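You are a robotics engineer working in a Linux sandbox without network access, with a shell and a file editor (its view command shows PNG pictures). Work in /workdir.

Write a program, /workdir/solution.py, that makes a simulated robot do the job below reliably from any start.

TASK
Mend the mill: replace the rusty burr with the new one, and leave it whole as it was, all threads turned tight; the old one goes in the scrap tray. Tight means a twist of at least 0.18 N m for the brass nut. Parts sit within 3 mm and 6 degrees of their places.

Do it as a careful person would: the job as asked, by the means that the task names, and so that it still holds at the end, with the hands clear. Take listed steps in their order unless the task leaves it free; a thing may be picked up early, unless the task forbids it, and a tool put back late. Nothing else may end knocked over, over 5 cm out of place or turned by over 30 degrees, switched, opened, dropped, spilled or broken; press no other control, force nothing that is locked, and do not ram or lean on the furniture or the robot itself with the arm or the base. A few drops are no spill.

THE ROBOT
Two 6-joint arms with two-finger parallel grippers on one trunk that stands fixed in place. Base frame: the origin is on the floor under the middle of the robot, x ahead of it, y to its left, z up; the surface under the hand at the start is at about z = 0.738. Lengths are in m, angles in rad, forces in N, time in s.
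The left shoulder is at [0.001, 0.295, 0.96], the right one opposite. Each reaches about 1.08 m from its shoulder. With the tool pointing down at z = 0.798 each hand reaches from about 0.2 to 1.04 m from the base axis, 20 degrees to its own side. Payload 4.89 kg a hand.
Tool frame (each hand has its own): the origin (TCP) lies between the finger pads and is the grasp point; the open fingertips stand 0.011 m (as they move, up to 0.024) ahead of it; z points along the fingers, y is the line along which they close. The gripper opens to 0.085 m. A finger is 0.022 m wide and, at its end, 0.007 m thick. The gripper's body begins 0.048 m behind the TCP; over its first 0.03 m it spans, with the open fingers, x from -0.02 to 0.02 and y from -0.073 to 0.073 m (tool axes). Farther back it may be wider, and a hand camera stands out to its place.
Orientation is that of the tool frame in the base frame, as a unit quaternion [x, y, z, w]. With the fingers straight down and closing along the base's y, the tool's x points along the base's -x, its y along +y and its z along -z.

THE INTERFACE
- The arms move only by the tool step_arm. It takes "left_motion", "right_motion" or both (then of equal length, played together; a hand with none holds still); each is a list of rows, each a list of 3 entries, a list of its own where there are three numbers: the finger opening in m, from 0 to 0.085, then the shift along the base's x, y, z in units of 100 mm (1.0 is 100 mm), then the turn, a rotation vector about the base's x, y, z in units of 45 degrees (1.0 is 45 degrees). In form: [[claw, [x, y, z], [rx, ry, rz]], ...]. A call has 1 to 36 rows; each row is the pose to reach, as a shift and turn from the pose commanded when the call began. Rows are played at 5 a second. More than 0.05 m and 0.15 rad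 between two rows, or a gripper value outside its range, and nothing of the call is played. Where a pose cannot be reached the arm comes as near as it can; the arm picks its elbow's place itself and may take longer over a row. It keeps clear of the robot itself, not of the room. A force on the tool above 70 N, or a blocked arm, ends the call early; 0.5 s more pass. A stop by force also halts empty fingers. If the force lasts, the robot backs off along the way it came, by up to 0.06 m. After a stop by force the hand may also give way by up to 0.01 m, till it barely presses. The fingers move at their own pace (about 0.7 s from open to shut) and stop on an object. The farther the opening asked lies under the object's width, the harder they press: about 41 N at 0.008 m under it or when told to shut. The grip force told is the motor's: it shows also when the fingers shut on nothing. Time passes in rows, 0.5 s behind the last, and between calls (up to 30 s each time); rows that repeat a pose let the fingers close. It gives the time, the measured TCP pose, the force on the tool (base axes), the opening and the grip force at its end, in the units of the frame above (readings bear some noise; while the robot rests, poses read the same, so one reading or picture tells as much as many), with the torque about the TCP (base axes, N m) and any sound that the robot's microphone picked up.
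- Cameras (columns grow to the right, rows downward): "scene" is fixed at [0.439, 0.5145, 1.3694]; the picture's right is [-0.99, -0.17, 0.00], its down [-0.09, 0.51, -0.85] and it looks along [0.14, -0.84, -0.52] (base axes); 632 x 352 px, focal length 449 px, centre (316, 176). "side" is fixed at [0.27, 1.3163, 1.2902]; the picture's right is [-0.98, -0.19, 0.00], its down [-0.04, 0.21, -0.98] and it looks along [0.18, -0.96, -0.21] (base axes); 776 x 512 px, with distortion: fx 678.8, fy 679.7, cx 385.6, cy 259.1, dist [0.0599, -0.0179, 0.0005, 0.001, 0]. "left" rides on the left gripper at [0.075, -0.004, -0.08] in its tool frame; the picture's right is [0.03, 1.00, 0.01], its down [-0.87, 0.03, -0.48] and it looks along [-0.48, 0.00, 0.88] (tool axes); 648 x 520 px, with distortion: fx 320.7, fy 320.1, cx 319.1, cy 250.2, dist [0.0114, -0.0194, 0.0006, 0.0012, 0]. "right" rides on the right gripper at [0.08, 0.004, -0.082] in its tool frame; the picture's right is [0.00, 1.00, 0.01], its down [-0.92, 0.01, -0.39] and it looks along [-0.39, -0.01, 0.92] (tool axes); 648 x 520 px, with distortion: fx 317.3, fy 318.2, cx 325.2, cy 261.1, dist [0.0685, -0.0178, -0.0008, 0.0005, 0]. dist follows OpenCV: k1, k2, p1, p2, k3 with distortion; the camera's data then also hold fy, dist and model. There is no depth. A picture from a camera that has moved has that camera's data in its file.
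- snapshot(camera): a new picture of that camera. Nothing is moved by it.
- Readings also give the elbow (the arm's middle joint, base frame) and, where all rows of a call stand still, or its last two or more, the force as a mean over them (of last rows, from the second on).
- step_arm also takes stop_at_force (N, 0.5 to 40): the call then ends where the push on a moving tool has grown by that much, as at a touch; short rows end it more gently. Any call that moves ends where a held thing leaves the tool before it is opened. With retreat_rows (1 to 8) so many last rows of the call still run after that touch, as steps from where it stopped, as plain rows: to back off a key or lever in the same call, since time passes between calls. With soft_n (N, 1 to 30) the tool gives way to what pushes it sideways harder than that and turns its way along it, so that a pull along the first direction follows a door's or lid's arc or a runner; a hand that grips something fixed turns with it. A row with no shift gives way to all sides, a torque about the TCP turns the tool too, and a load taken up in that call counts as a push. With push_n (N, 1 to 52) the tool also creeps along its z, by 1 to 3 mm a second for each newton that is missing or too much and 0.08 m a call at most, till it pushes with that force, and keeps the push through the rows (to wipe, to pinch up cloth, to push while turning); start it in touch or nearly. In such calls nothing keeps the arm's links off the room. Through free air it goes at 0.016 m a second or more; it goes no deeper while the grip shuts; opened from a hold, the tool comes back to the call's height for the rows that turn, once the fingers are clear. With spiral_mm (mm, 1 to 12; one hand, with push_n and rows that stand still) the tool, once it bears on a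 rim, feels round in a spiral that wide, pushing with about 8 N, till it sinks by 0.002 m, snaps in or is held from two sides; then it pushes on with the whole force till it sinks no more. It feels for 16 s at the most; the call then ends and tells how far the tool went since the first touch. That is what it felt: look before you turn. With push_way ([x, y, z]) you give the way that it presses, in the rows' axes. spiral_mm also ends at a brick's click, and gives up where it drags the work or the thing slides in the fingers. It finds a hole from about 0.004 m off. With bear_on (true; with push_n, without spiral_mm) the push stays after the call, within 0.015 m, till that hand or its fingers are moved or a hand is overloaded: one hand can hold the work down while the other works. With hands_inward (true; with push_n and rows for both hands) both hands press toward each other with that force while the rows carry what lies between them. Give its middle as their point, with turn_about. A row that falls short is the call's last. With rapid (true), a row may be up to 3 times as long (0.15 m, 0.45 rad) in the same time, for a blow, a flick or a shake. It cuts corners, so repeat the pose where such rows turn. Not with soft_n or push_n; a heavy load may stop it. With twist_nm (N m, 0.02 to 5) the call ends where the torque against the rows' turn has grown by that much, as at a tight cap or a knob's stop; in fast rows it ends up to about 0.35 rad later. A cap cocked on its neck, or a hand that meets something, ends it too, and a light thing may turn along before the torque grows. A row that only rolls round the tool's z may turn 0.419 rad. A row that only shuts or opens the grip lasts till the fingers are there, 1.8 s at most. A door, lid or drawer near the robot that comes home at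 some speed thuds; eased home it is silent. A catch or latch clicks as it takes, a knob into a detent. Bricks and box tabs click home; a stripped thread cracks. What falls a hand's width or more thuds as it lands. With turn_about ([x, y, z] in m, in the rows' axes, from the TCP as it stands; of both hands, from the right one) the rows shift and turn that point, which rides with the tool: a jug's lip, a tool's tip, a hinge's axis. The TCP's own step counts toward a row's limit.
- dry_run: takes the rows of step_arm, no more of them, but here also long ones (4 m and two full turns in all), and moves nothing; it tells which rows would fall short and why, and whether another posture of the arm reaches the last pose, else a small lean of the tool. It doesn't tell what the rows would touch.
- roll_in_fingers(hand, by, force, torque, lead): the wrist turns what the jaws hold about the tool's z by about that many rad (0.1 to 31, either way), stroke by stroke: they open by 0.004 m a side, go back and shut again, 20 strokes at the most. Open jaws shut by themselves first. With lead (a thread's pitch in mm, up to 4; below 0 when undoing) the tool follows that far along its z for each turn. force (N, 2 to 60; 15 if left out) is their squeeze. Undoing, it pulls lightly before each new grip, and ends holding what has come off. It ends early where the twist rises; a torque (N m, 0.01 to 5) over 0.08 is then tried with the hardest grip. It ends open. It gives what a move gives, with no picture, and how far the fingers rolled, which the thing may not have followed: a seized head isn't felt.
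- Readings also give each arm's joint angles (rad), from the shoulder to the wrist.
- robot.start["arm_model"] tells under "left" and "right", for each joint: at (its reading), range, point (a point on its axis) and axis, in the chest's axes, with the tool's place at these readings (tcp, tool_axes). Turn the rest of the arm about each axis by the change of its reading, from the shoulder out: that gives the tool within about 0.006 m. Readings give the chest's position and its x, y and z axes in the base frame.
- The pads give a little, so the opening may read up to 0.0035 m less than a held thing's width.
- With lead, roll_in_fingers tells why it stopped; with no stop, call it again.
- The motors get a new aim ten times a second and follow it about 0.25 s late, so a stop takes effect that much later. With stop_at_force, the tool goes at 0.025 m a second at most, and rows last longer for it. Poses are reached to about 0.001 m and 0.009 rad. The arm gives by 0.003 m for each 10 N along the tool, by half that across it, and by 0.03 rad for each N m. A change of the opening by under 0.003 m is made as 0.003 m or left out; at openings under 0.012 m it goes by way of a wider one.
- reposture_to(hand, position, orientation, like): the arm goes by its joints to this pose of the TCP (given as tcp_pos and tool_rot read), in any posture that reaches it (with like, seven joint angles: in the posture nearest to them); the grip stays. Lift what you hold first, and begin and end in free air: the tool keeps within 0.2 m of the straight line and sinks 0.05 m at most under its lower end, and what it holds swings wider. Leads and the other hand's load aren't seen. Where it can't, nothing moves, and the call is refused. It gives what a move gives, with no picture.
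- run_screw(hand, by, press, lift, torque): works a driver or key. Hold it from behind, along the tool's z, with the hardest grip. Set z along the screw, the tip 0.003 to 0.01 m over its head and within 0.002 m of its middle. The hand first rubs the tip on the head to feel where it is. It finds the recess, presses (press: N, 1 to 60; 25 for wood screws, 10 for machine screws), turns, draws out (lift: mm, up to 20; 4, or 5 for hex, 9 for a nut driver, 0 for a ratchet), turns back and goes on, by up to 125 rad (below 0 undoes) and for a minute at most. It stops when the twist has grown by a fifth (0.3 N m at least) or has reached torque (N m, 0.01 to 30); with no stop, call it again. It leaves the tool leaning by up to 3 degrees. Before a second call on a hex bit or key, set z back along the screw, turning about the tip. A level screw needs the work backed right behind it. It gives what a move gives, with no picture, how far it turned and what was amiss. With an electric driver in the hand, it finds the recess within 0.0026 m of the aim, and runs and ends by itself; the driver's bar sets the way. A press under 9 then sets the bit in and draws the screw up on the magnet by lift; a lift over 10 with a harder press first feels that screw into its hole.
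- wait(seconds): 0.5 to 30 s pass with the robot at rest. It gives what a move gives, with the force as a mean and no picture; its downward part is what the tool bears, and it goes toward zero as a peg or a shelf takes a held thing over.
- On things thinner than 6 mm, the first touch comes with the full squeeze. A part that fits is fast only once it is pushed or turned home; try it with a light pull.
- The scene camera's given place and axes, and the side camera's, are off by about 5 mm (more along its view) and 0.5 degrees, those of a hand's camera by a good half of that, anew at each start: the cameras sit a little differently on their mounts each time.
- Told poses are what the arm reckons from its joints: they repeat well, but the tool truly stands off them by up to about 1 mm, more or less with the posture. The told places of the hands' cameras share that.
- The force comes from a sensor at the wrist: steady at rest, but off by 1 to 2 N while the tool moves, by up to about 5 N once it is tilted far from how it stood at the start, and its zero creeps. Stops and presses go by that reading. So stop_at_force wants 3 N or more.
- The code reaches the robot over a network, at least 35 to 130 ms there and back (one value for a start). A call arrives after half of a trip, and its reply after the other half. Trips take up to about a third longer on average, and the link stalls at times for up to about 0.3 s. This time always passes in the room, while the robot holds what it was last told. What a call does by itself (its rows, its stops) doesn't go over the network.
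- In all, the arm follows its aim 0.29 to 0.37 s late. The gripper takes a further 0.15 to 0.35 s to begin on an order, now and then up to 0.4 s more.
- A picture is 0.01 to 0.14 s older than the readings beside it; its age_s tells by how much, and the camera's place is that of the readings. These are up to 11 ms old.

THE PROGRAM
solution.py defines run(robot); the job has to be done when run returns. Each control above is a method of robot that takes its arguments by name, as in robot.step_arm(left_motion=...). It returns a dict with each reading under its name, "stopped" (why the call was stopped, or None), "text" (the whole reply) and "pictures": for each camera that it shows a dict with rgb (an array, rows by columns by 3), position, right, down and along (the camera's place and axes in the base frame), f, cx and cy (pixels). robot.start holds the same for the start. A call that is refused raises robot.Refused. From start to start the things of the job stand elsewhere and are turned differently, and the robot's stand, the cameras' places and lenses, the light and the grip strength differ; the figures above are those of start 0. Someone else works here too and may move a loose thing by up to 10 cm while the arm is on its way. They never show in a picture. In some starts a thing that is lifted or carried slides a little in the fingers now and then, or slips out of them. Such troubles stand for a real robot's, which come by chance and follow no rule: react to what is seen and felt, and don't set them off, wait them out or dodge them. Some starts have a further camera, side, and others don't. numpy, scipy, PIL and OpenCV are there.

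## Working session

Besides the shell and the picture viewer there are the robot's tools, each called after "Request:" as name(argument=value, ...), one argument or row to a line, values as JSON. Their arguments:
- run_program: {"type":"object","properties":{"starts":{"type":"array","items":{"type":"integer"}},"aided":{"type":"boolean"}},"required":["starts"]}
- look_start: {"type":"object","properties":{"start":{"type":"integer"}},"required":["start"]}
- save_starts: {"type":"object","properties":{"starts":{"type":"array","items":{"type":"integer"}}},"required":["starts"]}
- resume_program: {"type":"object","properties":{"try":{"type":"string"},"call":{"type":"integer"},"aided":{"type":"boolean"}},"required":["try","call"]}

Start 0 reads:
time_s: 0.0
left_tcp_pos: [0.4673, 0.0795, 1.1331]
left_tool_rot: [0.0, 1.0, 0.0, 0.0]
left_force: [-0.1, 0.0, -0.2]
left_wrist_torque: [0.0, -0.01, 0.0]
left_gripper_width: 0.085
left_finger_force: 0.1
left_joint angles: [0.442, 0.051, 0.0, 1.545, 1.595, 1.571, 0.442]
left_elbow: [0.077, 0.4038, 1.384]
right_tcp_pos: [0.5304, -0.4001, 1.1292]
right_tool_rot: [0.0, 1.0, 0.0, 0.001]
right_force: [-0.1, -0.2, 0.1]
right_wrist_torque: [0.03, -0.01, 0.0]
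right_gripper_width: 0.085
right_finger_force: 0.0
right_joint angles: [-0.246, -0.098, 0.0, 1.698, 1.604, 1.571, -0.246]
right_elbow: [0.022, -0.403, 1.383]
chest position: [-0.0, -0.0002, 0.96]
chest axes: [[1.0, 0.0, 0.0], [0.0, 1.0, 0.0], [0.0, 0.0, 1.0]]
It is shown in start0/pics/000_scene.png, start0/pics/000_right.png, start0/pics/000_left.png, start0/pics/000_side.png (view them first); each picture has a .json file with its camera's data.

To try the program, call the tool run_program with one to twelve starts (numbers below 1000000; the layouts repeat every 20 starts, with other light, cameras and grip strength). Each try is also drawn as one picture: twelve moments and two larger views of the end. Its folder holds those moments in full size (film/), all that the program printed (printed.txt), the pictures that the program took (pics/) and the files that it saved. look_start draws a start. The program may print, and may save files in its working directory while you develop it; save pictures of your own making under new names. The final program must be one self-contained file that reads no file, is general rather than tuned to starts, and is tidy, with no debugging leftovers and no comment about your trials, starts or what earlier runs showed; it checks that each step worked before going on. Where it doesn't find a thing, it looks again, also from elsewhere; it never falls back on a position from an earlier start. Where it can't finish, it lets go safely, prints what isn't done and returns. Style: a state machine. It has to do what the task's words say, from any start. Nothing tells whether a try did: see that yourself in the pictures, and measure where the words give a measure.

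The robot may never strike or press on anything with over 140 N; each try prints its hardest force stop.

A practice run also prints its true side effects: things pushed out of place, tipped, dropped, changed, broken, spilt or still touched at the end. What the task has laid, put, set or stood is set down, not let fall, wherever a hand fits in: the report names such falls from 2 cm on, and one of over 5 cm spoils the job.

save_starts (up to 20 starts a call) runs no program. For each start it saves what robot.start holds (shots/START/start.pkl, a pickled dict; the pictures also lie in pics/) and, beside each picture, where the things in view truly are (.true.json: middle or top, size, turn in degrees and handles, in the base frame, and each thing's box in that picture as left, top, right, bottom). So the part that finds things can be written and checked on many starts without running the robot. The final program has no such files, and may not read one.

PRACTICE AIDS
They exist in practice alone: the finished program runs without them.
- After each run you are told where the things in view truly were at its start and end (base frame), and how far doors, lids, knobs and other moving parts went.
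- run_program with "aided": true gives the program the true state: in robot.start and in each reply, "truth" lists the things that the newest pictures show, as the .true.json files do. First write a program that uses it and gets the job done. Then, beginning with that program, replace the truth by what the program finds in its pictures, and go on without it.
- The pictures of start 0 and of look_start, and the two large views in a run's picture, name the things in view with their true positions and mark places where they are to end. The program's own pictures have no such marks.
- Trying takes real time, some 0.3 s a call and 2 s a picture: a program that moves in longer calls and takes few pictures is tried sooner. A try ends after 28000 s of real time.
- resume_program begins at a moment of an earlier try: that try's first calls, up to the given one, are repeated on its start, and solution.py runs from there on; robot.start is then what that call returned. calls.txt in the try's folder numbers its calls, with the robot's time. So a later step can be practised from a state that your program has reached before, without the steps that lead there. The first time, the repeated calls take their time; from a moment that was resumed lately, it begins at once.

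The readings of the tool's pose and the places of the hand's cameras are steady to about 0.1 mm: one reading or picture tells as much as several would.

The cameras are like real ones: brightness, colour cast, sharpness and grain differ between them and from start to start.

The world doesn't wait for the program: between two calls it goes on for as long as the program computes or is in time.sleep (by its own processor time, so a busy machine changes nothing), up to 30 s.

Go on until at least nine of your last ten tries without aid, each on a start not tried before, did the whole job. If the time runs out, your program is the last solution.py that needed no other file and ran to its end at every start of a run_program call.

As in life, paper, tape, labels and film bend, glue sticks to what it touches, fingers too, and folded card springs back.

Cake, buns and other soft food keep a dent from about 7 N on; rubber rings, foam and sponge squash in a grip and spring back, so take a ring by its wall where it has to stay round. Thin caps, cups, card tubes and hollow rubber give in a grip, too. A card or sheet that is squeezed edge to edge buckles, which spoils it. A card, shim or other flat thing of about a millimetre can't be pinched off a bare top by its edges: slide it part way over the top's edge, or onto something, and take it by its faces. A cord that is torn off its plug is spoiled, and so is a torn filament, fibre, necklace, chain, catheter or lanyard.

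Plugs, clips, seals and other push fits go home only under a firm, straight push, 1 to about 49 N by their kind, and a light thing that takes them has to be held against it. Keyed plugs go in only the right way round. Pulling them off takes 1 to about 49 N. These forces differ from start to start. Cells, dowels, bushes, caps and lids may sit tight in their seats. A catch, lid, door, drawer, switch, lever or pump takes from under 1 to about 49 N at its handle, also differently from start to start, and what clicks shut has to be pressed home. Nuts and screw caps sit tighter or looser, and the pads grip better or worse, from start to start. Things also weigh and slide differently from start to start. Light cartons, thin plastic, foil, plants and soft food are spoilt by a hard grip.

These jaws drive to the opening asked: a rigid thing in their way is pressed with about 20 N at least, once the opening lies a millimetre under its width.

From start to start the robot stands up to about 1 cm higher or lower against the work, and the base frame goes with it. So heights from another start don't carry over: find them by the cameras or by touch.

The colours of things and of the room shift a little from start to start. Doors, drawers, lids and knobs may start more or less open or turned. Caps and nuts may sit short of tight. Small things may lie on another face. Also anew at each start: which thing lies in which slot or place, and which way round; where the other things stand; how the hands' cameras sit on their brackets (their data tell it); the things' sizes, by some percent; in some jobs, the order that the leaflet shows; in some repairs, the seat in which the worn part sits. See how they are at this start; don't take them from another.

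```bash
cd /workdir && ls -laR . | head -60 && cat start0/pics/*.json
```

```text
.:
total 16
drwxr-xr-x  4 agent agent 4096 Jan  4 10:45 .
drwxr-xr-x 22 root  root  4096 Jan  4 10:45 ..
drwxr-xr-x  2 agent agent 4096 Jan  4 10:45 pics
drwxr-xr-x  3 agent agent 4096 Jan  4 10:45 start0

./pics:
total 8
drwxr-xr-x 2 agent agent 4096 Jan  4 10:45 .
drwxr-xr-x 4 agent agent 4096 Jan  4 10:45 ..

./start0:
total 12
drwxr-xr-x 3 agent agent 4096 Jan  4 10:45 .
drwxr-xr-x 4 agent agent 4096 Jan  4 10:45 ..
drwxr-xr-x 2 agent agent 4096 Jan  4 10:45 pics

./start0/pics:
total 1868
drwxr-xr-x 2 agent agent   4096 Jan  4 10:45 .
drwxr-xr-x 3 agent agent   4096 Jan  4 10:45 ..
-rw-r--r-- 1 agent agent    277 Jan  1  1970 000_left.json
-rw-r--r-- 1 agent agent 470813 Jan  1  1970 000_left.png
-rw-r--r-- 1 agent agent    276 Jan  1  1970 000_right.json
-rw-r--r-- 1 agent agent 440550 Jan  1  1970 000_right.png
-rw-r--r-- 1 agent agent    196 Jan  1  1970 000_scene.json
-rw-r--r-- 1 agent agent 388047 Jan  1  1970 000_scene.png
-rw-r--r-- 1 agent agent    271 Jan  1  1970 000_side.json
-rw-r--r-- 1 agent agent 582756 Jan  1  1970 000_side.png
{"position": [0.3907, 0.0759, 1.2125], "right": [-0.0312, 0.9994, -0.0153], "down": [0.8753, 0.0347, 0.4823], "along": [0.4826, 0.0016, -0.8758], "f": 320.7, "cx": 319.1, "cy": 250.2, "fy": 320.1, "dist": [0.0114, -0.0194, 0.0006, 0.0012, 0], "model": "radial", "age_s": 0.032}{"position": [0.4506, -0.3965, 1.2111], "right": [-0.006, 1.0, -0.0085], "down": [0.9189, 0.0088, 0.3944], "along": [0.3945, -0.0054, -0.9189], "f": 317.3, "cx": 325.2, "cy": 261.1, "fy": 318.2, "dist": [0.0685, -0.0178, -0.0008, 0.0005, 0], "model": "radial", "age_s": 0.049}{"position": [0.439, 0.5145, 1.3694], "right": [-0.986, -0.1669, 0.0], "down": [-0.087, 0.5136, -0.8536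], "along": [0.1425, -0.8416, -0.5209], "f": 449.2, "cx": 316.0, "cy": 176.0, "age_s": 0.046}{"position": [0.27, 1.3163, 1.2902], "right": [-0.9825, -0.186, 0.0], "down": [-0.0396, 0.2092, -0.9771], "along": [0.1817, -0.96, -0.2129], "f": 678.8, "cx": 385.6, "cy": 259.1, "fy": 679.7, "dist": [0.0599, -0.0179, 0.0005, 0.001, 0], "model": "radial", "age_s": 0.029}
```

View /workdir/start0/pics/000_scene.png

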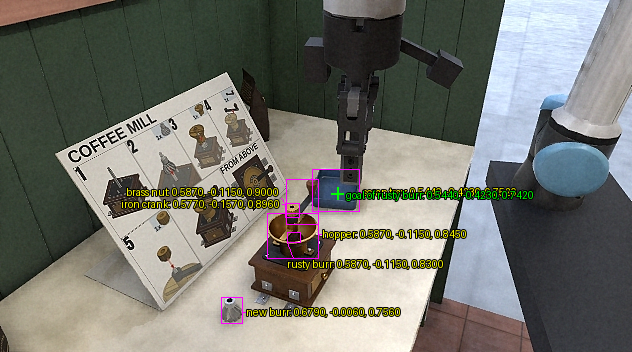

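View /workdir/start0/pics/000_right.png

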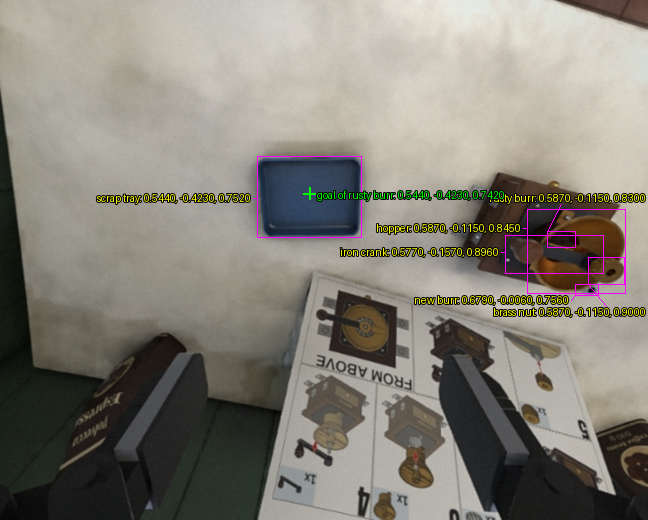

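View /workdir/start0/pics/000_left.png

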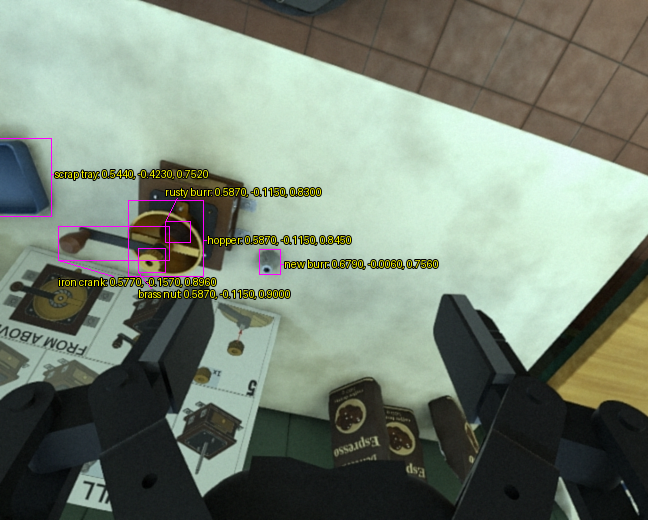

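View /workdir/start0/pics/000_side.png

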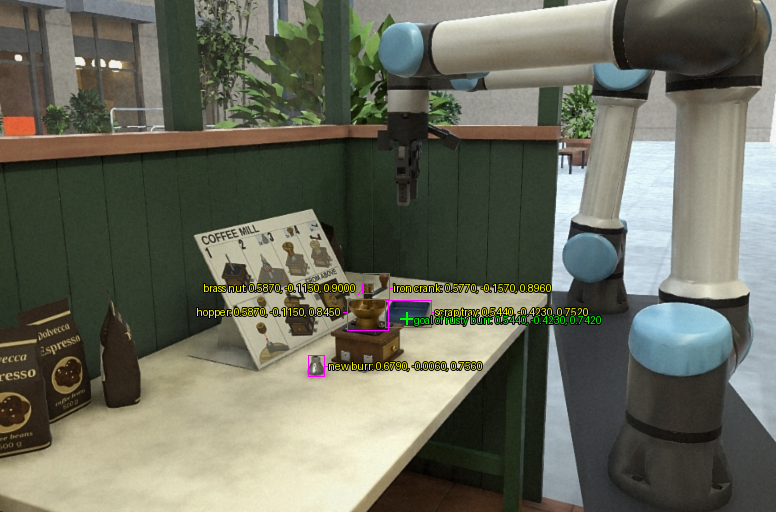

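Request:
save_starts(
  starts=[0,1,2,3,4,5,6,7,8,9,10,11,12,13,14,15,16,17,18,19],
)

```text
shots/0: start.pkl, pics/000_scene.true.json, pics/000_right.true.json, pics/000_left.true.json, pics/000_side.true.json
shots/1: start.pkl, pics/000_scene.true.json, pics/000_right.true.json, pics/000_left.true.json, pics/000_side.true.json
shots/2: start.pkl, pics/000_scene.true.json, pics/000_right.true.json, pics/000_left.true.json, pics/000_side.true.json
shots/3: start.pkl, pics/000_scene.true.json, pics/000_right.true.json, pics/000_left.true.json, pics/000_side.true.json
shots/4: start.pkl, pics/000_scene.true.json, pics/000_right.true.json, pics/000_left.true.json, pics/000_side.true.json
shots/5: start.pkl, pics/000_scene.true.json, pics/000_right.true.json, pics/000_left.true.json, pics/000_side.true.json
shots/6: start.pkl, pics/000_scene.true.json, pics/000_right.true.json, pics/000_left.true.json, pics/000_side.true.json
shots/7: start.pkl, pics/000_scene.true.json, pics/000_right.true.json, pics/000_left.true.json, pics/000_side.true.json
shots/8: start.pkl, pics/000_scene.true.json, pics/000_right.true.json, pics/000_left.true.json, pics/000_side.true.json
shots/9: start.pkl, pics/000_scene.true.json, pics/000_right.true.json, pics/000_left.true.json, pics/000_side.true.json
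shots/10: start.pkl, pics/000_scene.true.json, pics/000_right.true.json, pics/000_left.true.json, pics/000_side.true.json
shots/11: start.pkl, pics/000_scene.true.json, pics/000_right.true.json, pics/000_left.true.json, pics/000_side.true.json
shots/12: start.pkl, pics/000_scene.true.json, pics/000_right.true.json, pics/000_left.true.json, pics/000_side.true.json
shots/13: start.pkl, pics/000_scene.true.json, pics/000_right.true.json, pics/000_left.true.json, pics/000_side.true.json
shots/14: start.pkl, pics/000_scene.true.json, pics/000_right.true.json, pics/000_left.true.json, pics/000_side.true.json
shots/15: start.pkl, pics/000_scene.true.json, pics/000_right.true.json, pics/000_left.true.json, pics/000_side.true.json
shots/16: start.pkl, pics/000_scene.true.json, pics/000_right.true.json, pics/000_left.true.json, pics/000_side.true.json
shots/17: start.pkl, pics/000_scene.true.json, pics/000_right.true.json, pics/000_left.true.json, pics/000_side.true.json
shots/18: start.pkl, pics/000_scene.true.json, pics/000_right.true.json, pics/000_left.true.json, pics/000_side.true.json
shots/19: start.pkl, pics/000_scene.true.json, pics/000_right.true.json, pics/000_left.true.json, pics/000_side.true.json
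```

```bash
cd /workdir && nproc && free -g && python3 -c "import cv2,scipy,numpy,sys;print(cv2.__version__,scipy.__version__,numpy.__version__,sys.version)"; pip list 2>/dev/null | head -60
```

```text
2
               total        used        free      shared  buff/cache   available
Mem:               3           0           3           0           0           3
Swap:              0           0           0
4.12.0 1.16.1 2.3.5 3.13.15 (main, Aug  5 2026, 12:25:43) [GCC 15.3.0]
```

```bash
cd /workdir && mkdir -p dev v && cat > dev/summ.py <<'E'
import json,glob,pickle,sys
for s in range(20):
    T={}
    for f in glob.glob(f'shots/{s}/pics/*.true.json'):
        for t in json.load(open(f))['things']:
            if 'centre' in t: T[t['name']]=t
    d=pickle.load(open(f'shots/{s}/start.pkl','rb'))
    print(s,list(d['pictures']),d['left_tcp_pos'],d['right_tcp_pos'],d['pictures']['scene']['position'],[v['rgb'].shape[:2] for v in d['pictures'].values()],[v['f'] for v in d['pictures'].values()])
    for n,t in sorted(T.items()): print('    ',n,t['centre'],t['size'],t['yaw'],t['tilt'],t['foot_top_z'])
E
python3 dev/summ.py
python3 -c "
from PIL import Image
for cam in ['scene','left','right']:
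  for p in range(2):
    ims=[Image.open(f'shots/{s}/pics/000_{cam}.png') for s in range(p*10,p*10+10)]
    W=520;H=300 if cam=='scene' else 400
    M=Image.new('RGB',(W*4,H*3))
    for i,im in enumerate(ims):
        im.thumbnail((W,H));M.paste(im,(i%4*W,i//4*H))
    M.save(f'v/all_{cam}{p}.png')
"
```

```text
0 ['scene', 'right', 'left', 'side'] [0.4673, 0.0795, 1.1331] [0.5304, -0.4001, 1.1292] [0.439  0.5145 1.3694] [(352, 632), (520, 648), (520, 648), (512, 776)] [449.2, 317.3, 320.7, 678.8]
     brass nut [0.587, -0.115, 0.9] [0.025, 0.025, 0.017] -105.0 0 [0.891, 0.908]
     hopper [0.587, -0.115, 0.845] [0.092, 0.092, 0.066] -105.0 0 [0.812, 0.878]
     iron crank [0.577, -0.157, 0.896] [0.107, 0.023, 0.037] -105.0 0 [0.878, 0.915]
     new burr [0.679, -0.006, 0.756] [0.038, 0.038, 0.036] 97.0 0 [0.738, 0.774]
     rusty burr [0.587, -0.115, 0.83] [0.038, 0.038, 0.036] -105.0 0 [0.812, 0.848]
     scrap tray [0.544, -0.423, 0.752] [0.14, 0.109, 0.029] -89.0 0 [0.738, 0.767]
1 ['scene', 'right', 'left', 'side'] [0.5952, 0.2576, 1.1274] [0.4882, -0.2747, 1.1961] [0.1241 0.3406 1.59  ] [(352, 632), (520, 648), (520, 648), (512, 776)] [483.6, 338.1, 329.6, 706.3]
     brass nut [0.645, 0.004, 0.915] [0.026, 0.026, 0.018] -88.0 0 [0.906, 0.924]
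     hopper [0.645, 0.004, 0.858] [0.095, 0.095, 0.069] -88.0 0 [0.823, 0.892]
     iron crank [0.647, -0.04, 0.911] [0.111, 0.024, 0.038] -88.0 0 [0.892, 0.93]
     new burr [0.702, 0.249, 0.765] [0.039, 0.039, 0.037] -160.0 0 [0.747, 0.784]
     rusty burr [0.645, 0.004, 0.842] [0.039, 0.039, 0.037] -88.0 0 [0.823, 0.861]
2 ['scene', 'right', 'left', 'side'] [0.4728, 0.0413, 1.1773] [0.6195, -0.4146, 1.1366] [0.1295 0.321  1.5632] [(352, 632), (520, 648), (520, 648), (512, 776)] [370.5, 301.7, 302.5, 678.8]
     brass nut [0.516, -0.125, 0.91] [0.025, 0.025, 0.018] -28.0 0 [0.901, 0.918]
     hopper [0.516, -0.125, 0.85] [0.095, 0.095, 0.068] -96.0 0 [0.816, 0.885]
     iron crank [0.511, -0.169, 0.902] [0.11, 0.023, 0.038] -96.0 3 [0.88, 0.924]
     leaflet [0.844, -0.225, 0.874] [0.423, 0.194, 0.267] -98.0 0 [0.74, 1.007]
     new burr [0.523, 0.098, 0.759] [0.039, 0.039, 0.037] 69.0 0 [0.74, 0.777]
     rusty burr [0.516, -0.125, 0.835] [0.039, 0.039, 0.037] -96.0 0 [0.816, 0.853]
     scrap tray [0.524, -0.439, 0.753] [0.146, 0.11, 0.026] -76.0 0 [0.74, 0.766]
3 ['scene', 'right', 'left', 'side'] [0.5472, 0.1214, 1.1372] [0.6125, -0.4284, 1.1508] [0.0805 0.3206 1.5681] [(352, 632), (520, 648), (520, 648), (512, 776)] [383.7, 260.9, 294.6, 595.6]
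     brass nut [0.542, -0.047, 0.907] [0.025, 0.025, 0.017] -91.0 0 [0.898, 0.915]
     hopper [0.542, -0.047, 0.852] [0.091, 0.091, 0.066] -91.0 0 [0.819, 0.885]
     iron crank [0.542, -0.09, 0.903] [0.107, 0.023, 0.037] -91.0 0 [0.885, 0.922]
     new burr [0.473, 0.137, 0.763] [0.038, 0.038, 0.036] 53.0 0 [0.745, 0.781]
     rusty burr [0.542, -0.047, 0.837] [0.038, 0.038, 0.036] -91.0 0 [0.819, 0.855]
     scrap tray [0.596, -0.335, 0.761] [0.16, 0.107, 0.03] -108.0 0 [0.745, 0.776]
4 ['scene', 'right', 'left', 'side'] [0.4821, 0.2868, 1.1708] [0.5332, -0.1697, 1.1763] [-0.1546  0.462   1.9071] [(352, 632), (520, 648), (520, 648), (512, 776)] [483.6, 300.0, 336.5, 631.6]
     brass nut [0.562, 0.143, 0.917] [0.026, 0.026, 0.018] -76.0 0 [0.908, 0.926]
     hopper [0.562, 0.143, 0.859] [0.096, 0.096, 0.069] -76.0 0 [0.825, 0.894]
     iron crank [0.573, 0.099, 0.913] [0.112, 0.024, 0.039] -76.0 0 [0.894, 0.933]
     new burr [0.405, 0.17, 0.767] [0.04, 0.04, 0.038] -87.0 0 [0.748, 0.785]
     rusty burr [0.562, 0.143, 0.844] [0.04, 0.04, 0.038] -76.0 0 [0.825, 0.862]
5 ['scene', 'right', 'left', 'side'] [0.5628, 0.3736, 1.1111] [0.5384, -0.1555, 1.1418] [0.9487 0.4693 1.6497] [(352, 632), (520, 648), (520, 648), (512, 776)] [391.3, 319.2, 301.7, 699.3]
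     brass nut [0.657, 0.136, 0.897] [0.025, 0.025, 0.017] -79.0 0 [0.889, 0.906]
     hopper [0.657, 0.136, 0.842] [0.092, 0.092, 0.067] -79.0 0 [0.809, 0.875]
     iron crank [0.665, 0.094, 0.894] [0.107, 0.023, 0.037] -79.0 0 [0.875, 0.912]
     new burr [0.447, 0.151, 0.753] [0.038, 0.038, 0.036] 135.0 0 [0.735, 0.771]
     rusty burr [0.657, 0.136, 0.827] [0.038, 0.038, 0.036] -79.0 0 [0.809, 0.845]
     scrap tray [0.737, -0.15, 0.749] [0.143, 0.11, 0.03] -95.0 0 [0.735, 0.764]
6 ['scene', 'right', 'left', 'side'] [0.3879, -0.015, 1.2081] [0.4257, -0.4822, 1.1555] [0.4872 0.8111 1.6692] [(352, 632), (520, 648), (520, 648), (512, 776)] [483.6, 314.8, 286.3, 692.4]
     brass nut [0.63, -0.228, 0.908] [0.026, 0.026, 0.018] -102.0 0 [0.899, 0.917]
     hopper [0.63, -0.228, 0.851] [0.095, 0.095, 0.069] -102.0 0 [0.817, 0.886]
     iron crank [0.621, -0.271, 0.905] [0.111, 0.024, 0.038] -102.0 0 [0.886, 0.924]
     new burr [0.573, 0.068, 0.759] [0.039, 0.039, 0.037] 95.0 0 [0.74, 0.778]
     rusty burr [0.63, -0.228, 0.836] [0.039, 0.039, 0.037] -102.0 0 [0.817, 0.854]
7 ['scene', 'right', 'left', 'side'] [0.5348, 0.1677, 1.0939] [0.5444, -0.2488, 1.0945] [0.4281 0.6296 1.3782] [(352, 632), (520, 648), (520, 648), (512, 776)] [483.6, 308.2, 295.7, 602.0]
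     brass nut [0.653, -0.017, 0.897] [0.025, 0.025, 0.017] -97.0 0 [0.889, 0.906]
     hopper [0.653, -0.017, 0.842] [0.093, 0.093, 0.067] -97.0 0 [0.808, 0.875]
     iron crank [0.648, -0.06, 0.894] [0.108, 0.023, 0.037] -97.0 0 [0.875, 0.913]
     new burr [0.759, -0.007, 0.752] [0.038, 0.038, 0.036] -82.0 0 [0.733, 0.77]
     rusty burr [0.653, -0.017, 0.827] [0.038, 0.038, 0.036] -97.0 0 [0.808, 0.845]
     scrap tray [0.599, -0.17, 0.748] [0.153, 0.114, 0.027] 85.0 1 [0.733, 0.763]
8 ['scene', 'right', 'left', 'side'] [0.3871, 0.0081, 1.2018] [0.578, -0.4955, 1.1386] [0.4864 0.2866 1.6405] [(352, 632), (520, 648), (520, 648), (512, 776)] [430.1, 348.2, 318.8, 678.8]
     brass nut [0.607, -0.224, 0.91] [0.025, 0.025, 0.017] -15.0 0 [0.901, 0.919]
     hopper [0.607, -0.224, 0.854] [0.093, 0.093, 0.067] -105.0 0 [0.82, 0.888]
     iron crank [0.596, -0.266, 0.906] [0.109, 0.023, 0.037] -105.0 1 [0.886, 0.925]
     leaflet [0.842, -0.422, 0.872] [0.4, 0.183, 0.253] -106.0 0 [0.745, 0.998]
     new burr [0.703, -0.023, 0.764] [0.038, 0.038, 0.036] 33.0 0 [0.745, 0.782]
     rusty burr [0.607, -0.224, 0.839] [0.038, 0.038, 0.036] -105.0 0 [0.82, 0.857]
     scrap tray [0.573, -0.543, 0.759] [0.14, 0.116, 0.028] -117.0 0 [0.745, 0.773]
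9 ['scene', 'right', 'left', 'side'] [0.466, 0.0851, 1.1964] [0.5494, -0.2968, 1.1428] [ 0.9746 -0.5478  1.64  ] [(352, 632), (520, 648), (520, 648), (512, 776)] [323.3, 356.7, 311.7, 685.5]
     brass nut [0.656, -0.055, 0.918] [0.026, 0.026, 0.018] 54.0 0 [0.909, 0.927]
     hopper [0.656, -0.055, 0.86] [0.097, 0.097, 0.07] -92.0 0 [0.825, 0.895]
     iron crank [0.655, -0.101, 0.913] [0.113, 0.024, 0.039] -92.0 2 [0.892, 0.934]
     new burr [0.605, 0.076, 0.766] [0.04, 0.04, 0.038] 91.0 0 [0.747, 0.785]
     rusty burr [0.656, -0.055, 0.844] [0.04, 0.04, 0.038] -92.0 0 [0.825, 0.863]
     scrap tray [0.691, -0.385, 0.762] [0.145, 0.11, 0.03] -92.0 0 [0.747, 0.777]
10 ['scene', 'right', 'left', 'side'] [0.546, 0.1254, 1.1582] [0.6425, -0.296, 1.1232] [ 0.0203 -0.644   2.0175] [(352, 632), (520, 648), (520, 648), (512, 776)] [483.6, 308.9, 258.8, 713.4]
     brass nut [0.685, -0.04, 0.91] [0.024, 0.024, 0.017] -95.0 0 [0.902, 0.919]
     hopper [0.685, -0.04, 0.856] [0.091, 0.091, 0.066] -95.0 0 [0.823, 0.889]
     iron crank [0.681, -0.083, 0.907] [0.106, 0.023, 0.037] -95.0 0 [0.889, 0.925]
     new burr [0.549, 0.226, 0.767] [0.038, 0.038, 0.036] 22.0 0 [0.75, 0.785]
     rusty burr [0.685, -0.04, 0.841] [0.038, 0.038, 0.036] -95.0 0 [0.823, 0.859]
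     scrap tray [0.708, -0.362, 0.764] [0.139, 0.106, 0.029] -112.0 0 [0.75, 0.778]
11 ['scene', 'right', 'left', 'side'] [0.5489, 0.1124, 1.1359] [0.5179, -0.3082, 1.1033] [0.6025 0.5722 1.444 ] [(352, 632), (520, 648), (520, 648), (512, 776)] [483.6, 328.8, 321.2, 713.4]
     brass nut [0.674, -0.097, 0.904] [0.025, 0.025, 0.017] 175.0 0 [0.895, 0.912]
     hopper [0.674, -0.097, 0.847] [0.092, 0.092, 0.066] -104.0 0 [0.814, 0.88]
     iron crank [0.663, -0.139, 0.896] [0.107, 0.023, 0.037] -104.0 3 [0.875, 0.918]
     new burr [0.789, -0.02, 0.758] [0.038, 0.038, 0.036] -104.0 0 [0.74, 0.776]
     rusty burr [0.674, -0.097, 0.832] [0.038, 0.038, 0.036] -104.0 0 [0.814, 0.85]
     scrap tray [0.635, -0.378, 0.754] [0.157, 0.105, 0.029] -110.0 0 [0.74, 0.768]
12 ['scene', 'right', 'left', 'side'] [0.509, 0.2341, 1.1378] [0.5559, -0.3325, 1.1187] [0.8195 0.8026 1.7355] [(352, 632), (520, 648), (520, 648), (512, 776)] [483.6, 280.2, 346.1, 685.5]
     brass nut [0.538, -0.007, 0.909] [0.025, 0.025, 0.017] 154.0 0 [0.9, 0.917]
     hopper [0.538, -0.007, 0.851] [0.092, 0.092, 0.067] -95.0 0 [0.818, 0.885]
     iron crank [0.534, -0.051, 0.901] [0.108, 0.023, 0.037] -95.0 3 [0.88, 0.923]
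     new burr [0.618, 0.198, 0.762] [0.038, 0.038, 0.036] 9.0 0 [0.744, 0.78]
     rusty burr [0.538, -0.007, 0.836] [0.038, 0.038, 0.036] -95.0 0 [0.818, 0.854]
     scrap tray [0.539, -0.31, 0.757] [0.152, 0.109, 0.027] -102.0 0 [0.743, 0.77]
13 ['scene', 'right', 'left', 'side'] [0.5561, 0.0699, 1.1001] [0.5774, -0.3562, 1.1636] [ 0.0981 -0.9643  1.766 ] [(352, 632), (520, 648), (520, 648), (512, 776)] [483.6, 279.5, 299.5, 627.6]
     brass nut [0.559, -0.108, 0.902] [0.025, 0.025, 0.017] -142.0 0 [0.893, 0.91]
     hopper [0.559, -0.108, 0.844] [0.093, 0.093, 0.067] -94.0 0 [0.811, 0.878]
     iron crank [0.555, -0.152, 0.894] [0.108, 0.023, 0.037] -94.0 3 [0.872, 0.916]
     new burr [0.533, 0.006, 0.754] [0.038, 0.038, 0.036] -105.0 0 [0.736, 0.772]
     rusty burr [0.559, -0.108, 0.829] [0.038, 0.038, 0.036] -94.0 0 [0.811, 0.847]
     scrap tray [0.569, -0.392, 0.75] [0.14, 0.106, 0.029] -78.0 0 [0.736, 0.765]
14 ['scene', 'right', 'left', 'side'] [0.588, 0.3818, 1.1767] [0.5718, -0.2112, 1.1302] [0.8764 0.5334 1.6507] [(352, 632), (520, 648), (520, 648), (512, 776)] [401.5, 310.5, 316.9, 655.8]
     brass nut [0.62, 0.104, 0.897] [0.025, 0.025, 0.017] -81.0 0 [0.889, 0.906]
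     hopper [0.62, 0.104, 0.842] [0.092, 0.092, 0.066] -81.0 0 [0.809, 0.875]
     iron crank [0.627, 0.062, 0.894] [0.107, 0.023, 0.037] -81.0 0 [0.875, 0.912]
     new burr [0.607, 0.269, 0.754] [0.038, 0.038, 0.036] 178.0 0 [0.736, 0.772]
     rusty burr [0.62, 0.104, 0.827] [0.038, 0.038, 0.036] -81.0 0 [0.809, 0.845]
     scrap tray [0.714, -0.196, 0.749] [0.158, 0.103, 0.026] -99.0 0 [0.736, 0.762]
15 ['scene', 'right', 'left', 'side'] [0.5187, 0.2115, 1.1688] [0.4612, -0.1119, 1.166] [0.2476 0.617  1.4702] [(352, 632), (520, 648), (520, 648), (512, 776)] [483.6, 281.2, 276.2, 692.4]
     brass nut [0.638, 0.057, 0.897] [0.024, 0.024, 0.017] -22.0 0 [0.888, 0.905]
     hopper [0.638, 0.057, 0.84] [0.09, 0.09, 0.065] -88.0 0 [0.808, 0.873]
     iron crank [0.639, 0.014, 0.889] [0.105, 0.022, 0.036] -88.0 3 [0.868, 0.91]
     new burr [0.725, 0.32, 0.753] [0.037, 0.037, 0.035] 158.0 0 [0.735, 0.77]
     rusty burr [0.638, 0.057, 0.825] [0.037, 0.037, 0.035] -88.0 0 [0.808, 0.843]
16 ['scene', 'right', 'left', 'side'] [0.4742, -0.0044, 1.1664] [0.4642, -0.4289, 1.0997] [0.5072 0.3937 1.5694] [(352, 632), (520, 648), (520, 648), (512, 776)] [483.6, 329.0, 271.7, 706.3]
     brass nut [0.569, -0.207, 0.902] [0.024, 0.024, 0.017] -103.0 0 [0.893, 0.91]
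     hopper [0.569, -0.207, 0.848] [0.09, 0.09, 0.065] -103.0 0 [0.815, 0.88]
     iron crank [0.559, -0.248, 0.898] [0.105, 0.022, 0.036] -103.0 0 [0.88, 0.917]
     new burr [0.501, -0.05, 0.76] [0.037, 0.037, 0.035] 7.0 0 [0.743, 0.778]
     rusty burr [0.569, -0.207, 0.833] [0.037, 0.037, 0.035] -103.0 0 [0.815, 0.851]
     scrap tray [0.532, -0.507, 0.758] [0.16, 0.113, 0.03] -100.0 0 [0.743, 0.773]
17 ['scene', 'right', 'left', 'side'] [0.4689, 0.0706, 1.1907] [0.5382, -0.3914, 1.1364] [0.4939 0.5488 1.5168] [(352, 632), (520, 648), (520, 648), (512, 776)] [450.4, 278.3, 268.8, 699.3]
     brass nut [0.546, -0.114, 0.895] [0.025, 0.025, 0.017] -101.0 0 [0.887, 0.904]
     hopper [0.546, -0.114, 0.839] [0.094, 0.094, 0.068] -101.0 0 [0.805, 0.873]
     iron crank [0.538, -0.157, 0.892] [0.109, 0.023, 0.038] -101.0 0 [0.873, 0.911]
     new burr [0.577, 0.004, 0.748] [0.039, 0.039, 0.037] -136.0 0 [0.73, 0.767]
     rusty burr [0.546, -0.114, 0.824] [0.039, 0.039, 0.037] -101.0 0 [0.805, 0.842]
     scrap tray [0.562, -0.403, 0.744] [0.139, 0.11, 0.028] -121.0 0 [0.73, 0.758]
18 ['scene', 'right', 'left', 'side'] [0.5545, 0.0819, 1.1156] [0.6052, -0.4816, 1.1077] [-0.114   0.2411  1.8327] [(352, 632), (520, 648), (520, 648), (512, 776)] [483.6, 294.6, 264.3, 567.2]
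     brass nut [0.532, -0.09, 0.895] [0.024, 0.024, 0.017] -22.0 0 [0.887, 0.904]
     hopper [0.532, -0.09, 0.84] [0.091, 0.091, 0.065] -89.0 0 [0.807, 0.872]
     iron crank [0.533, -0.133, 0.889] [0.106, 0.022, 0.036] -89.0 3 [0.867, 0.91]
     new burr [0.626, 0.076, 0.752] [0.037, 0.037, 0.036] -96.0 0 [0.734, 0.77]
     rusty burr [0.532, -0.09, 0.825] [0.037, 0.037, 0.036] -89.0 0 [0.807, 0.843]
     scrap tray [0.576, -0.365, 0.748] [0.146, 0.114, 0.028] -108.0 0 [0.734, 0.762]
19 ['scene', 'right', 'left', 'side'] [0.633, 0.3575, 1.1347] [0.4561, -0.1293, 1.1872] [-7.0000e-04  3.2750e-01  1.9799e+00] [(352, 632), (520, 648), (520, 648), (512, 776)] [483.6, 321.8, 311.1, 692.4]
     brass nut [0.657, 0.052, 0.907] [0.025, 0.025, 0.017] -79.0 0 [0.898, 0.915]
     hopper [0.657, 0.052, 0.851] [0.093, 0.093, 0.067] -79.0 0 [0.818, 0.885]
     iron crank [0.665, 0.009, 0.903] [0.108, 0.023, 0.037] -79.0 0 [0.885, 0.922]
     new burr [0.605, 0.199, 0.762] [0.038, 0.038, 0.036] -152.0 0 [0.743, 0.78]
     rusty burr [0.657, 0.052, 0.836] [0.038, 0.038, 0.036] -79.0 0 [0.818, 0.854]
```

View /workdir/v/all_scene0.png

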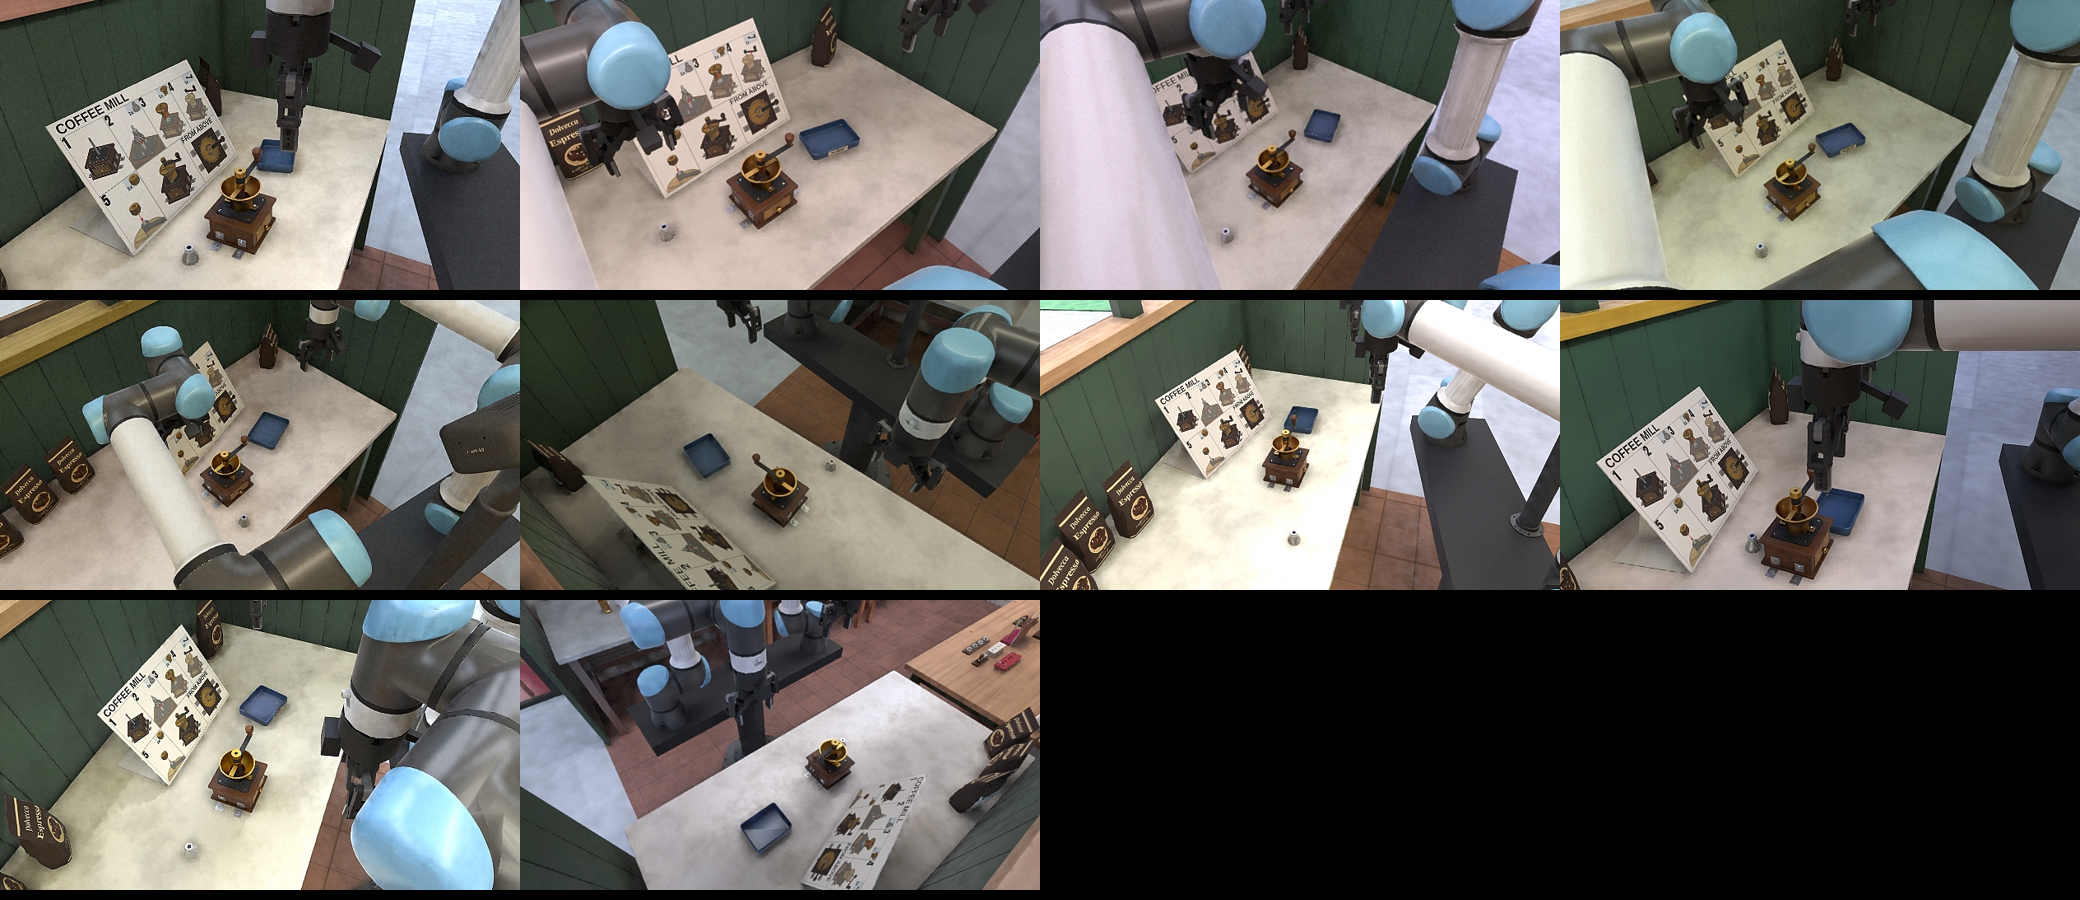

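```bash
cd /workdir && cat > dev/base.py <<'E'
import numpy as np, pickle, time
from scipy.spatial.transform import Rotation as Rot
DOWN = Rot.from_quat([0,1,0,0])
def down(yaw, pitch=0.0):
    return Rot.from_euler('z', yaw) * Rot.from_euler('y', pitch) * DOWN
class Arm:
    def __init__(s, robot, side):
        s.r=robot; s.side=side; s.take(robot.start, True); s.claw=robot.start[side+'_gripper_width']; s.claw=min(s.claw,0.085)
    def take(s, rep, sync=False):
        s.rep=rep
        s.p=np.array(rep[s.side+'_tcp_pos']); s.R=Rot.from_quat(rep[s.side+'_tool_rot'])
        s.F=np.array(rep[s.side+'_force']); s.T=np.array(rep[s.side+'_wrist_torque']); s.w=rep[s.side+'_gripper_width']
        if sync: s.cp=s.p.copy(); s.cR=s.R
        return rep
    def show(s,tag=''):
        e=(s.R*DOWN.inv()).as_euler('ZYX',degrees=True)
        print(f"{tag} t={s.rep['time_s']} {s.side} p={s.p} e={e.round(1)} F={s.F} T={s.T} w={s.w} g={s.rep[s.side+'_finger_force']} stop={s.rep['stopped']}")
    def go(s,p=None,R=None,claw=None,step=0.04,ast=0.14,hold=0,**kw):
        p=s.cp if p is None else np.array(p,float); R=s.cR if R is None else R
        if claw is not None: s.claw=claw
        while True:
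            d=p-s.cp; rv=(R*s.cR.inv()).as_rotvec()
            n=max(1,int(np.ceil(max(np.linalg.norm(d)/step,np.linalg.norm(rv)/ast))))
            m=min(n,36-hold)
            rows=[[s.claw,list(d*(i+1)/n*10),list(rv*(i+1)/n/(np.pi/4))] for i in range(m)]
            if m==n: rows+=[rows[-1]]*hold
            rep=s.r.step_arm(**{s.side+'_motion':rows},**kw)
            s.take(rep, rep['stopped'] is not None)
            if rep['stopped'] is not None: return rep
            s.cp=s.cp+d*m/n; s.cR=Rot.from_rotvec(rv*m/n)*s.cR
            if m==n: return rep
def truth(rep,name):
    for t in rep['truth'] if isinstance(rep['truth'],list) else rep['truth']['things']:
        if t['name']==name and 'centre' in t: return t
E
cat > dev/e1.py <<'E'
def run(robot):
    print(robot.start['truth'])
    L=Arm(robot,'left');Rr=Arm(robot,'right')
    nut=truth(robot.start,'brass nut'); c=np.array(nut['centre'])
    rep=L.go([0.45,0.35,1.13]); print(rep['text'], rep.keys(), list(rep['pictures']))
    A=Rr
    # leaflet
    for dy in (-0.16,0.0):
        A.go([c[0]+0.10,c[1]+dy,1.02],down(np.radians(-15),-0.5)); A.show()
        rep=robot.snapshot(camera='right')
    print(rep['text'], rep.keys())
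    A.go(c+[0,0,0.06],down(0)); robot.snapshot(camera='right')
    A.go(c+[0.04,0,0.06],down(0,0.4)); robot.snapshot(camera='right')
    A.go(c+[-0.08,0,0.06],down(0,0));
    A.go(c+[-0.08,0,-0.03],down(0,-0.7)); A.show(); robot.snapshot(camera='right')
    A.go(c+[-0.08,0,0.1],down(0,0));
    A.go(c+[-0.08,0,0.1],down(1.5,0)); A.show()
    A.go(c+[-0.0,0,0.05],down(1.5,0)); A.show();robot.snapshot(camera='right')
    A.go(c+[-0.0,0,0.05],down(-1.5,0)); A.show();robot.snapshot(camera='right')
E
cat dev/base.py dev/e1.py > solution.py
```

```text
(no output)
```

Request:
run_program(
  starts=[0],
  aided=true,
)

```text
start 0: the program ran to its end; ended at 24 s after 18 calls; force stops 0; side effects: none; picture: runs/002_start0/film.png
truly, at the start (base frame, m): new burr middle [0.679, -0.006, 0.756], turned 97.0 degrees; hopper middle [0.587, -0.115, 0.845], turned -105.0 degrees; iron crank middle [0.577, -0.157, 0.896], turned -105.0 degrees; brass nut middle [0.587, -0.115, 0.9], turned -105.0 degrees; rusty burr middle [0.587, -0.115, 0.83], turned -105.0 degrees; scrap tray top [0.544, -0.423, 0.742], turned -89.0 degrees; scrap tray middle [0.544, -0.423, 0.752], turned -89.0 degrees
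truly, at the end (base frame, m): new burr middle [0.679, -0.006, 0.756], turned 97.0 degrees; hopper middle [0.587, -0.115, 0.845], turned -105.0 degrees; iron crank middle [0.577, -0.157, 0.896], turned -105.0 degrees; brass nut middle [0.587, -0.115, 0.9], turned -105.0 degrees; rusty burr middle [0.587, -0.115, 0.83], turned -105.0 degrees; scrap tray top [0.544, -0.423, 0.742], turned -89.0 degrees; leaflet middle [0.832, -0.236, 0.88], turned -108.0 degrees; scrap tray middle [0.544, -0.423, 0.752], turned -89.0 degrees
 -105.0, 'tilt': 0, 'foot_top_z': [0.891, 0.908]}, {'name': 'rusty burr', 'centre': [0.587, -0.115, 0.83], 'size': [0.038, 0.038, 0.036], 'yaw': -105.0, 'tilt': 0, 'foot_top_z': [0.812, 0.848]}, {'name': 'scrap tray', 'top': [0.544, -0.423, 0.742], 'size': [0.127, 0.095], 'yaw': -89.0}, {'name': 'scrap tray', 'centre': [0.544, -0.423, 0.752], 'size': [0.14, 0.109, 0.029], 'yaw': -89.0, 'tilt': 0, 'foot_top_z': [0.738, 0.767]}]
time_s: 2.3
left_tcp_pos: [0.449, 0.3501, 1.1296]
left_tool_rot: [0.0, 1.0, -0.002, 0.0]
left_force: [0.4, -0.2, -0.5]
left_wrist_torque: [0.04, 0.02, -0.01]
left_gripper_width: 0.085
left_finger_force: 0.0
left_joint angles: [-0.169, -0.286, 0.0, 1.847, 1.56, 1.567, -0.171]
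left_elbow: [-0.057, 0.3931, 1.3682]
right_tcp_pos: [0.5304, -0.4, 1.1292]
right_tool_rot: [0.0, 1.0, 0.0, 0.001]
right_force: [-0.1, 0.2, 0.3]
right_wrist_torque: [-0.01, 0.0, 0.0]
right_gripper_width: 0.085
right_finger_force: 0.0
right_joint angles: [-0.248, -0.098, 0.0, 1.698, 1.604, 1.569, -0.246]
right_elbow: [0.022, -0.403, 1.383]
left joints allow a turn about the tool's z of: [2.793, -3.142]
chest position: [-0.0, -0.0002, 0.96]
chest axes: [[1.0, 0.0001, 0.0], [-0.0001, 1.0, 0.0], [0.0, 0.0, 1.0]] dict_keys(['stopped', 'text', 'time_s', 'left_tcp_pos', 'left_tool_rot', 'left_force', 'left_wrist_torque', 'left_gripper_width', 'left_finger_force', 'left_joint angles', 'left_elbow', 'right_tcp_pos', 'right_tool_rot', 'right_force', 'right_wrist_torque', 'right_gripper_width', 'right_finger_force', 'right_joint angles', 'right_elbow', "left joints allow a turn about the tool's z of", 'chest position', 'chest axes', 'truth', 'pictures']) []
 t=4.3 right p=[ 0.6864 -0.2748  1.0199] e=[-15.1 -28.6   0. ] F=[-1.3  0.9 -1.1] T=[-0.15 -0.26 -0.01] w=0.085 g=0.1 stop=None
 t=6.1 right p=[ 0.687  -0.1147  1.0202] e=[-15.1 -28.8   0.1] F=[-1.   1.3 -0.8] T=[-0.2  -0.19 -0.06] w=0.085 g=0.0 stop=None
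taken dict_keys(['stopped', 'text', 'taken', 'truth', 'pictures'])
 t=12.8 right p=[ 0.5067 -0.1158  0.87  ] e=[  0.1 -40.1   0.1] F=[-1.   1.7 -1. ] T=[-0.21 -0.23 -0.13] w=0.085 g=0.0 stop=None
 t=17.6 right p=[ 0.5067 -0.1148  1.0004] e=[85.8 -0.2  0. ] F=[-0.2 -0.2  0. ] T=[ 0.05 -0.02  0.  ] w=0.085 g=0.1 stop=None
 t=19.0 right p=[ 0.5869 -0.1151  0.9499] e=[85.8 -0.1  0.2] F=[-0.3  0.2 -0.2] T=[-0.02 -0.03 -0.01] w=0.085 g=0.0 stop=None
 t=24.2 right p=[ 0.5868 -0.1154  0.95  ] e=[-86.   -0.2  -0. ] F=[-0.5  0.   0.1] T=[ 0.   -0.07  0.  ] w=0.085 g=0.0 stop=None
```

```bash
cd /workdir && ls -R runs/002_start0 | head -60; cat runs/002_start0/calls.txt; cat > dev/mont.py <<'E'
import sys
from PIL import Image, ImageDraw
# usage: mont.py out cols scale [crop l,t,r,b|-] files
out,cols,sc,crop=sys.argv[1],int(sys.argv[2]),float(sys.argv[3]),sys.argv[4]
ims=[]
for f in sys.argv[5:]:
    im=Image.open(f).convert('RGB')
    if crop!='-': im=im.crop([int(x) for x in crop.split(',')])
    im=im.resize((int(im.width*sc),int(im.height*sc)),Image.BICUBIC)
    ImageDraw.Draw(im).text((2,2),f[-34:],fill=(255,0,255))
    ims.append(im)
W=max(i.width for i in ims);H=max(i.height for i in ims)
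M=Image.new('RGB',(W*cols,H*((len(ims)+cols-1)//cols)))
for i,im in enumerate(ims): M.paste(im,(i%cols*W,i//cols*H))
M.save(out)
E
```

```text
runs/002_start0:
calls.txt
film
film.png
pics
printed.txt
solution.py

runs/002_start0/film:
00_0s.png
01_0s.png
02_6s.png
03_6s.png
04_13s.png
05_13s.png
06_19s.png
07_19s.png
08_24s.png
09_24s.png
10_24s.png
11_24s.png

runs/002_start0/pics:
000_left.json
000_left.png
000_right.json
000_right.png
000_scene.json
000_scene.png
000_side.json
000_side.png
003_right.json
003_right.png
006_right.json
006_right.png
008_right.json
008_right.png
010_right.json
010_right.png
014_right.json
014_right.png
019_right.json
019_right.png
022_right.json
022_right.png
1 2.3 s step_arm
2 4.3 s step_arm
3 4.3 s snapshot
4 6.1 s step_arm
5 6.2 s snapshot
6 8.0 s step_arm
7 8.0 s snapshot
8 9.4 s step_arm
9 9.5 s snapshot
10 11.0 s step_arm
11 12.8 s step_arm
12 12.9 s snapshot
13 14.6 s step_arm
14 17.6 s step_arm
15 19.0 s step_arm
16 19.1 s snapshot
17 24.2 s step_arm
18 24.3 s snapshot
```

```bash
cd /workdir && P=runs/002_start0/pics; python3 -c "
from PIL import Image
for n in ('003','006'): Image.open('$P/'+n+'_right.png').rotate(180).save('v/l'+n+'.png')"; python3 dev/mont.py v/a.png 2 1.5 - v/l003.png v/l006.png; python3 dev/mont.py v/b.png 3 1 - $P/008_right.png $P/010_right.png $P/014_right.png $P/019_right.png $P/022_right.png
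```

```text
(no output)
```

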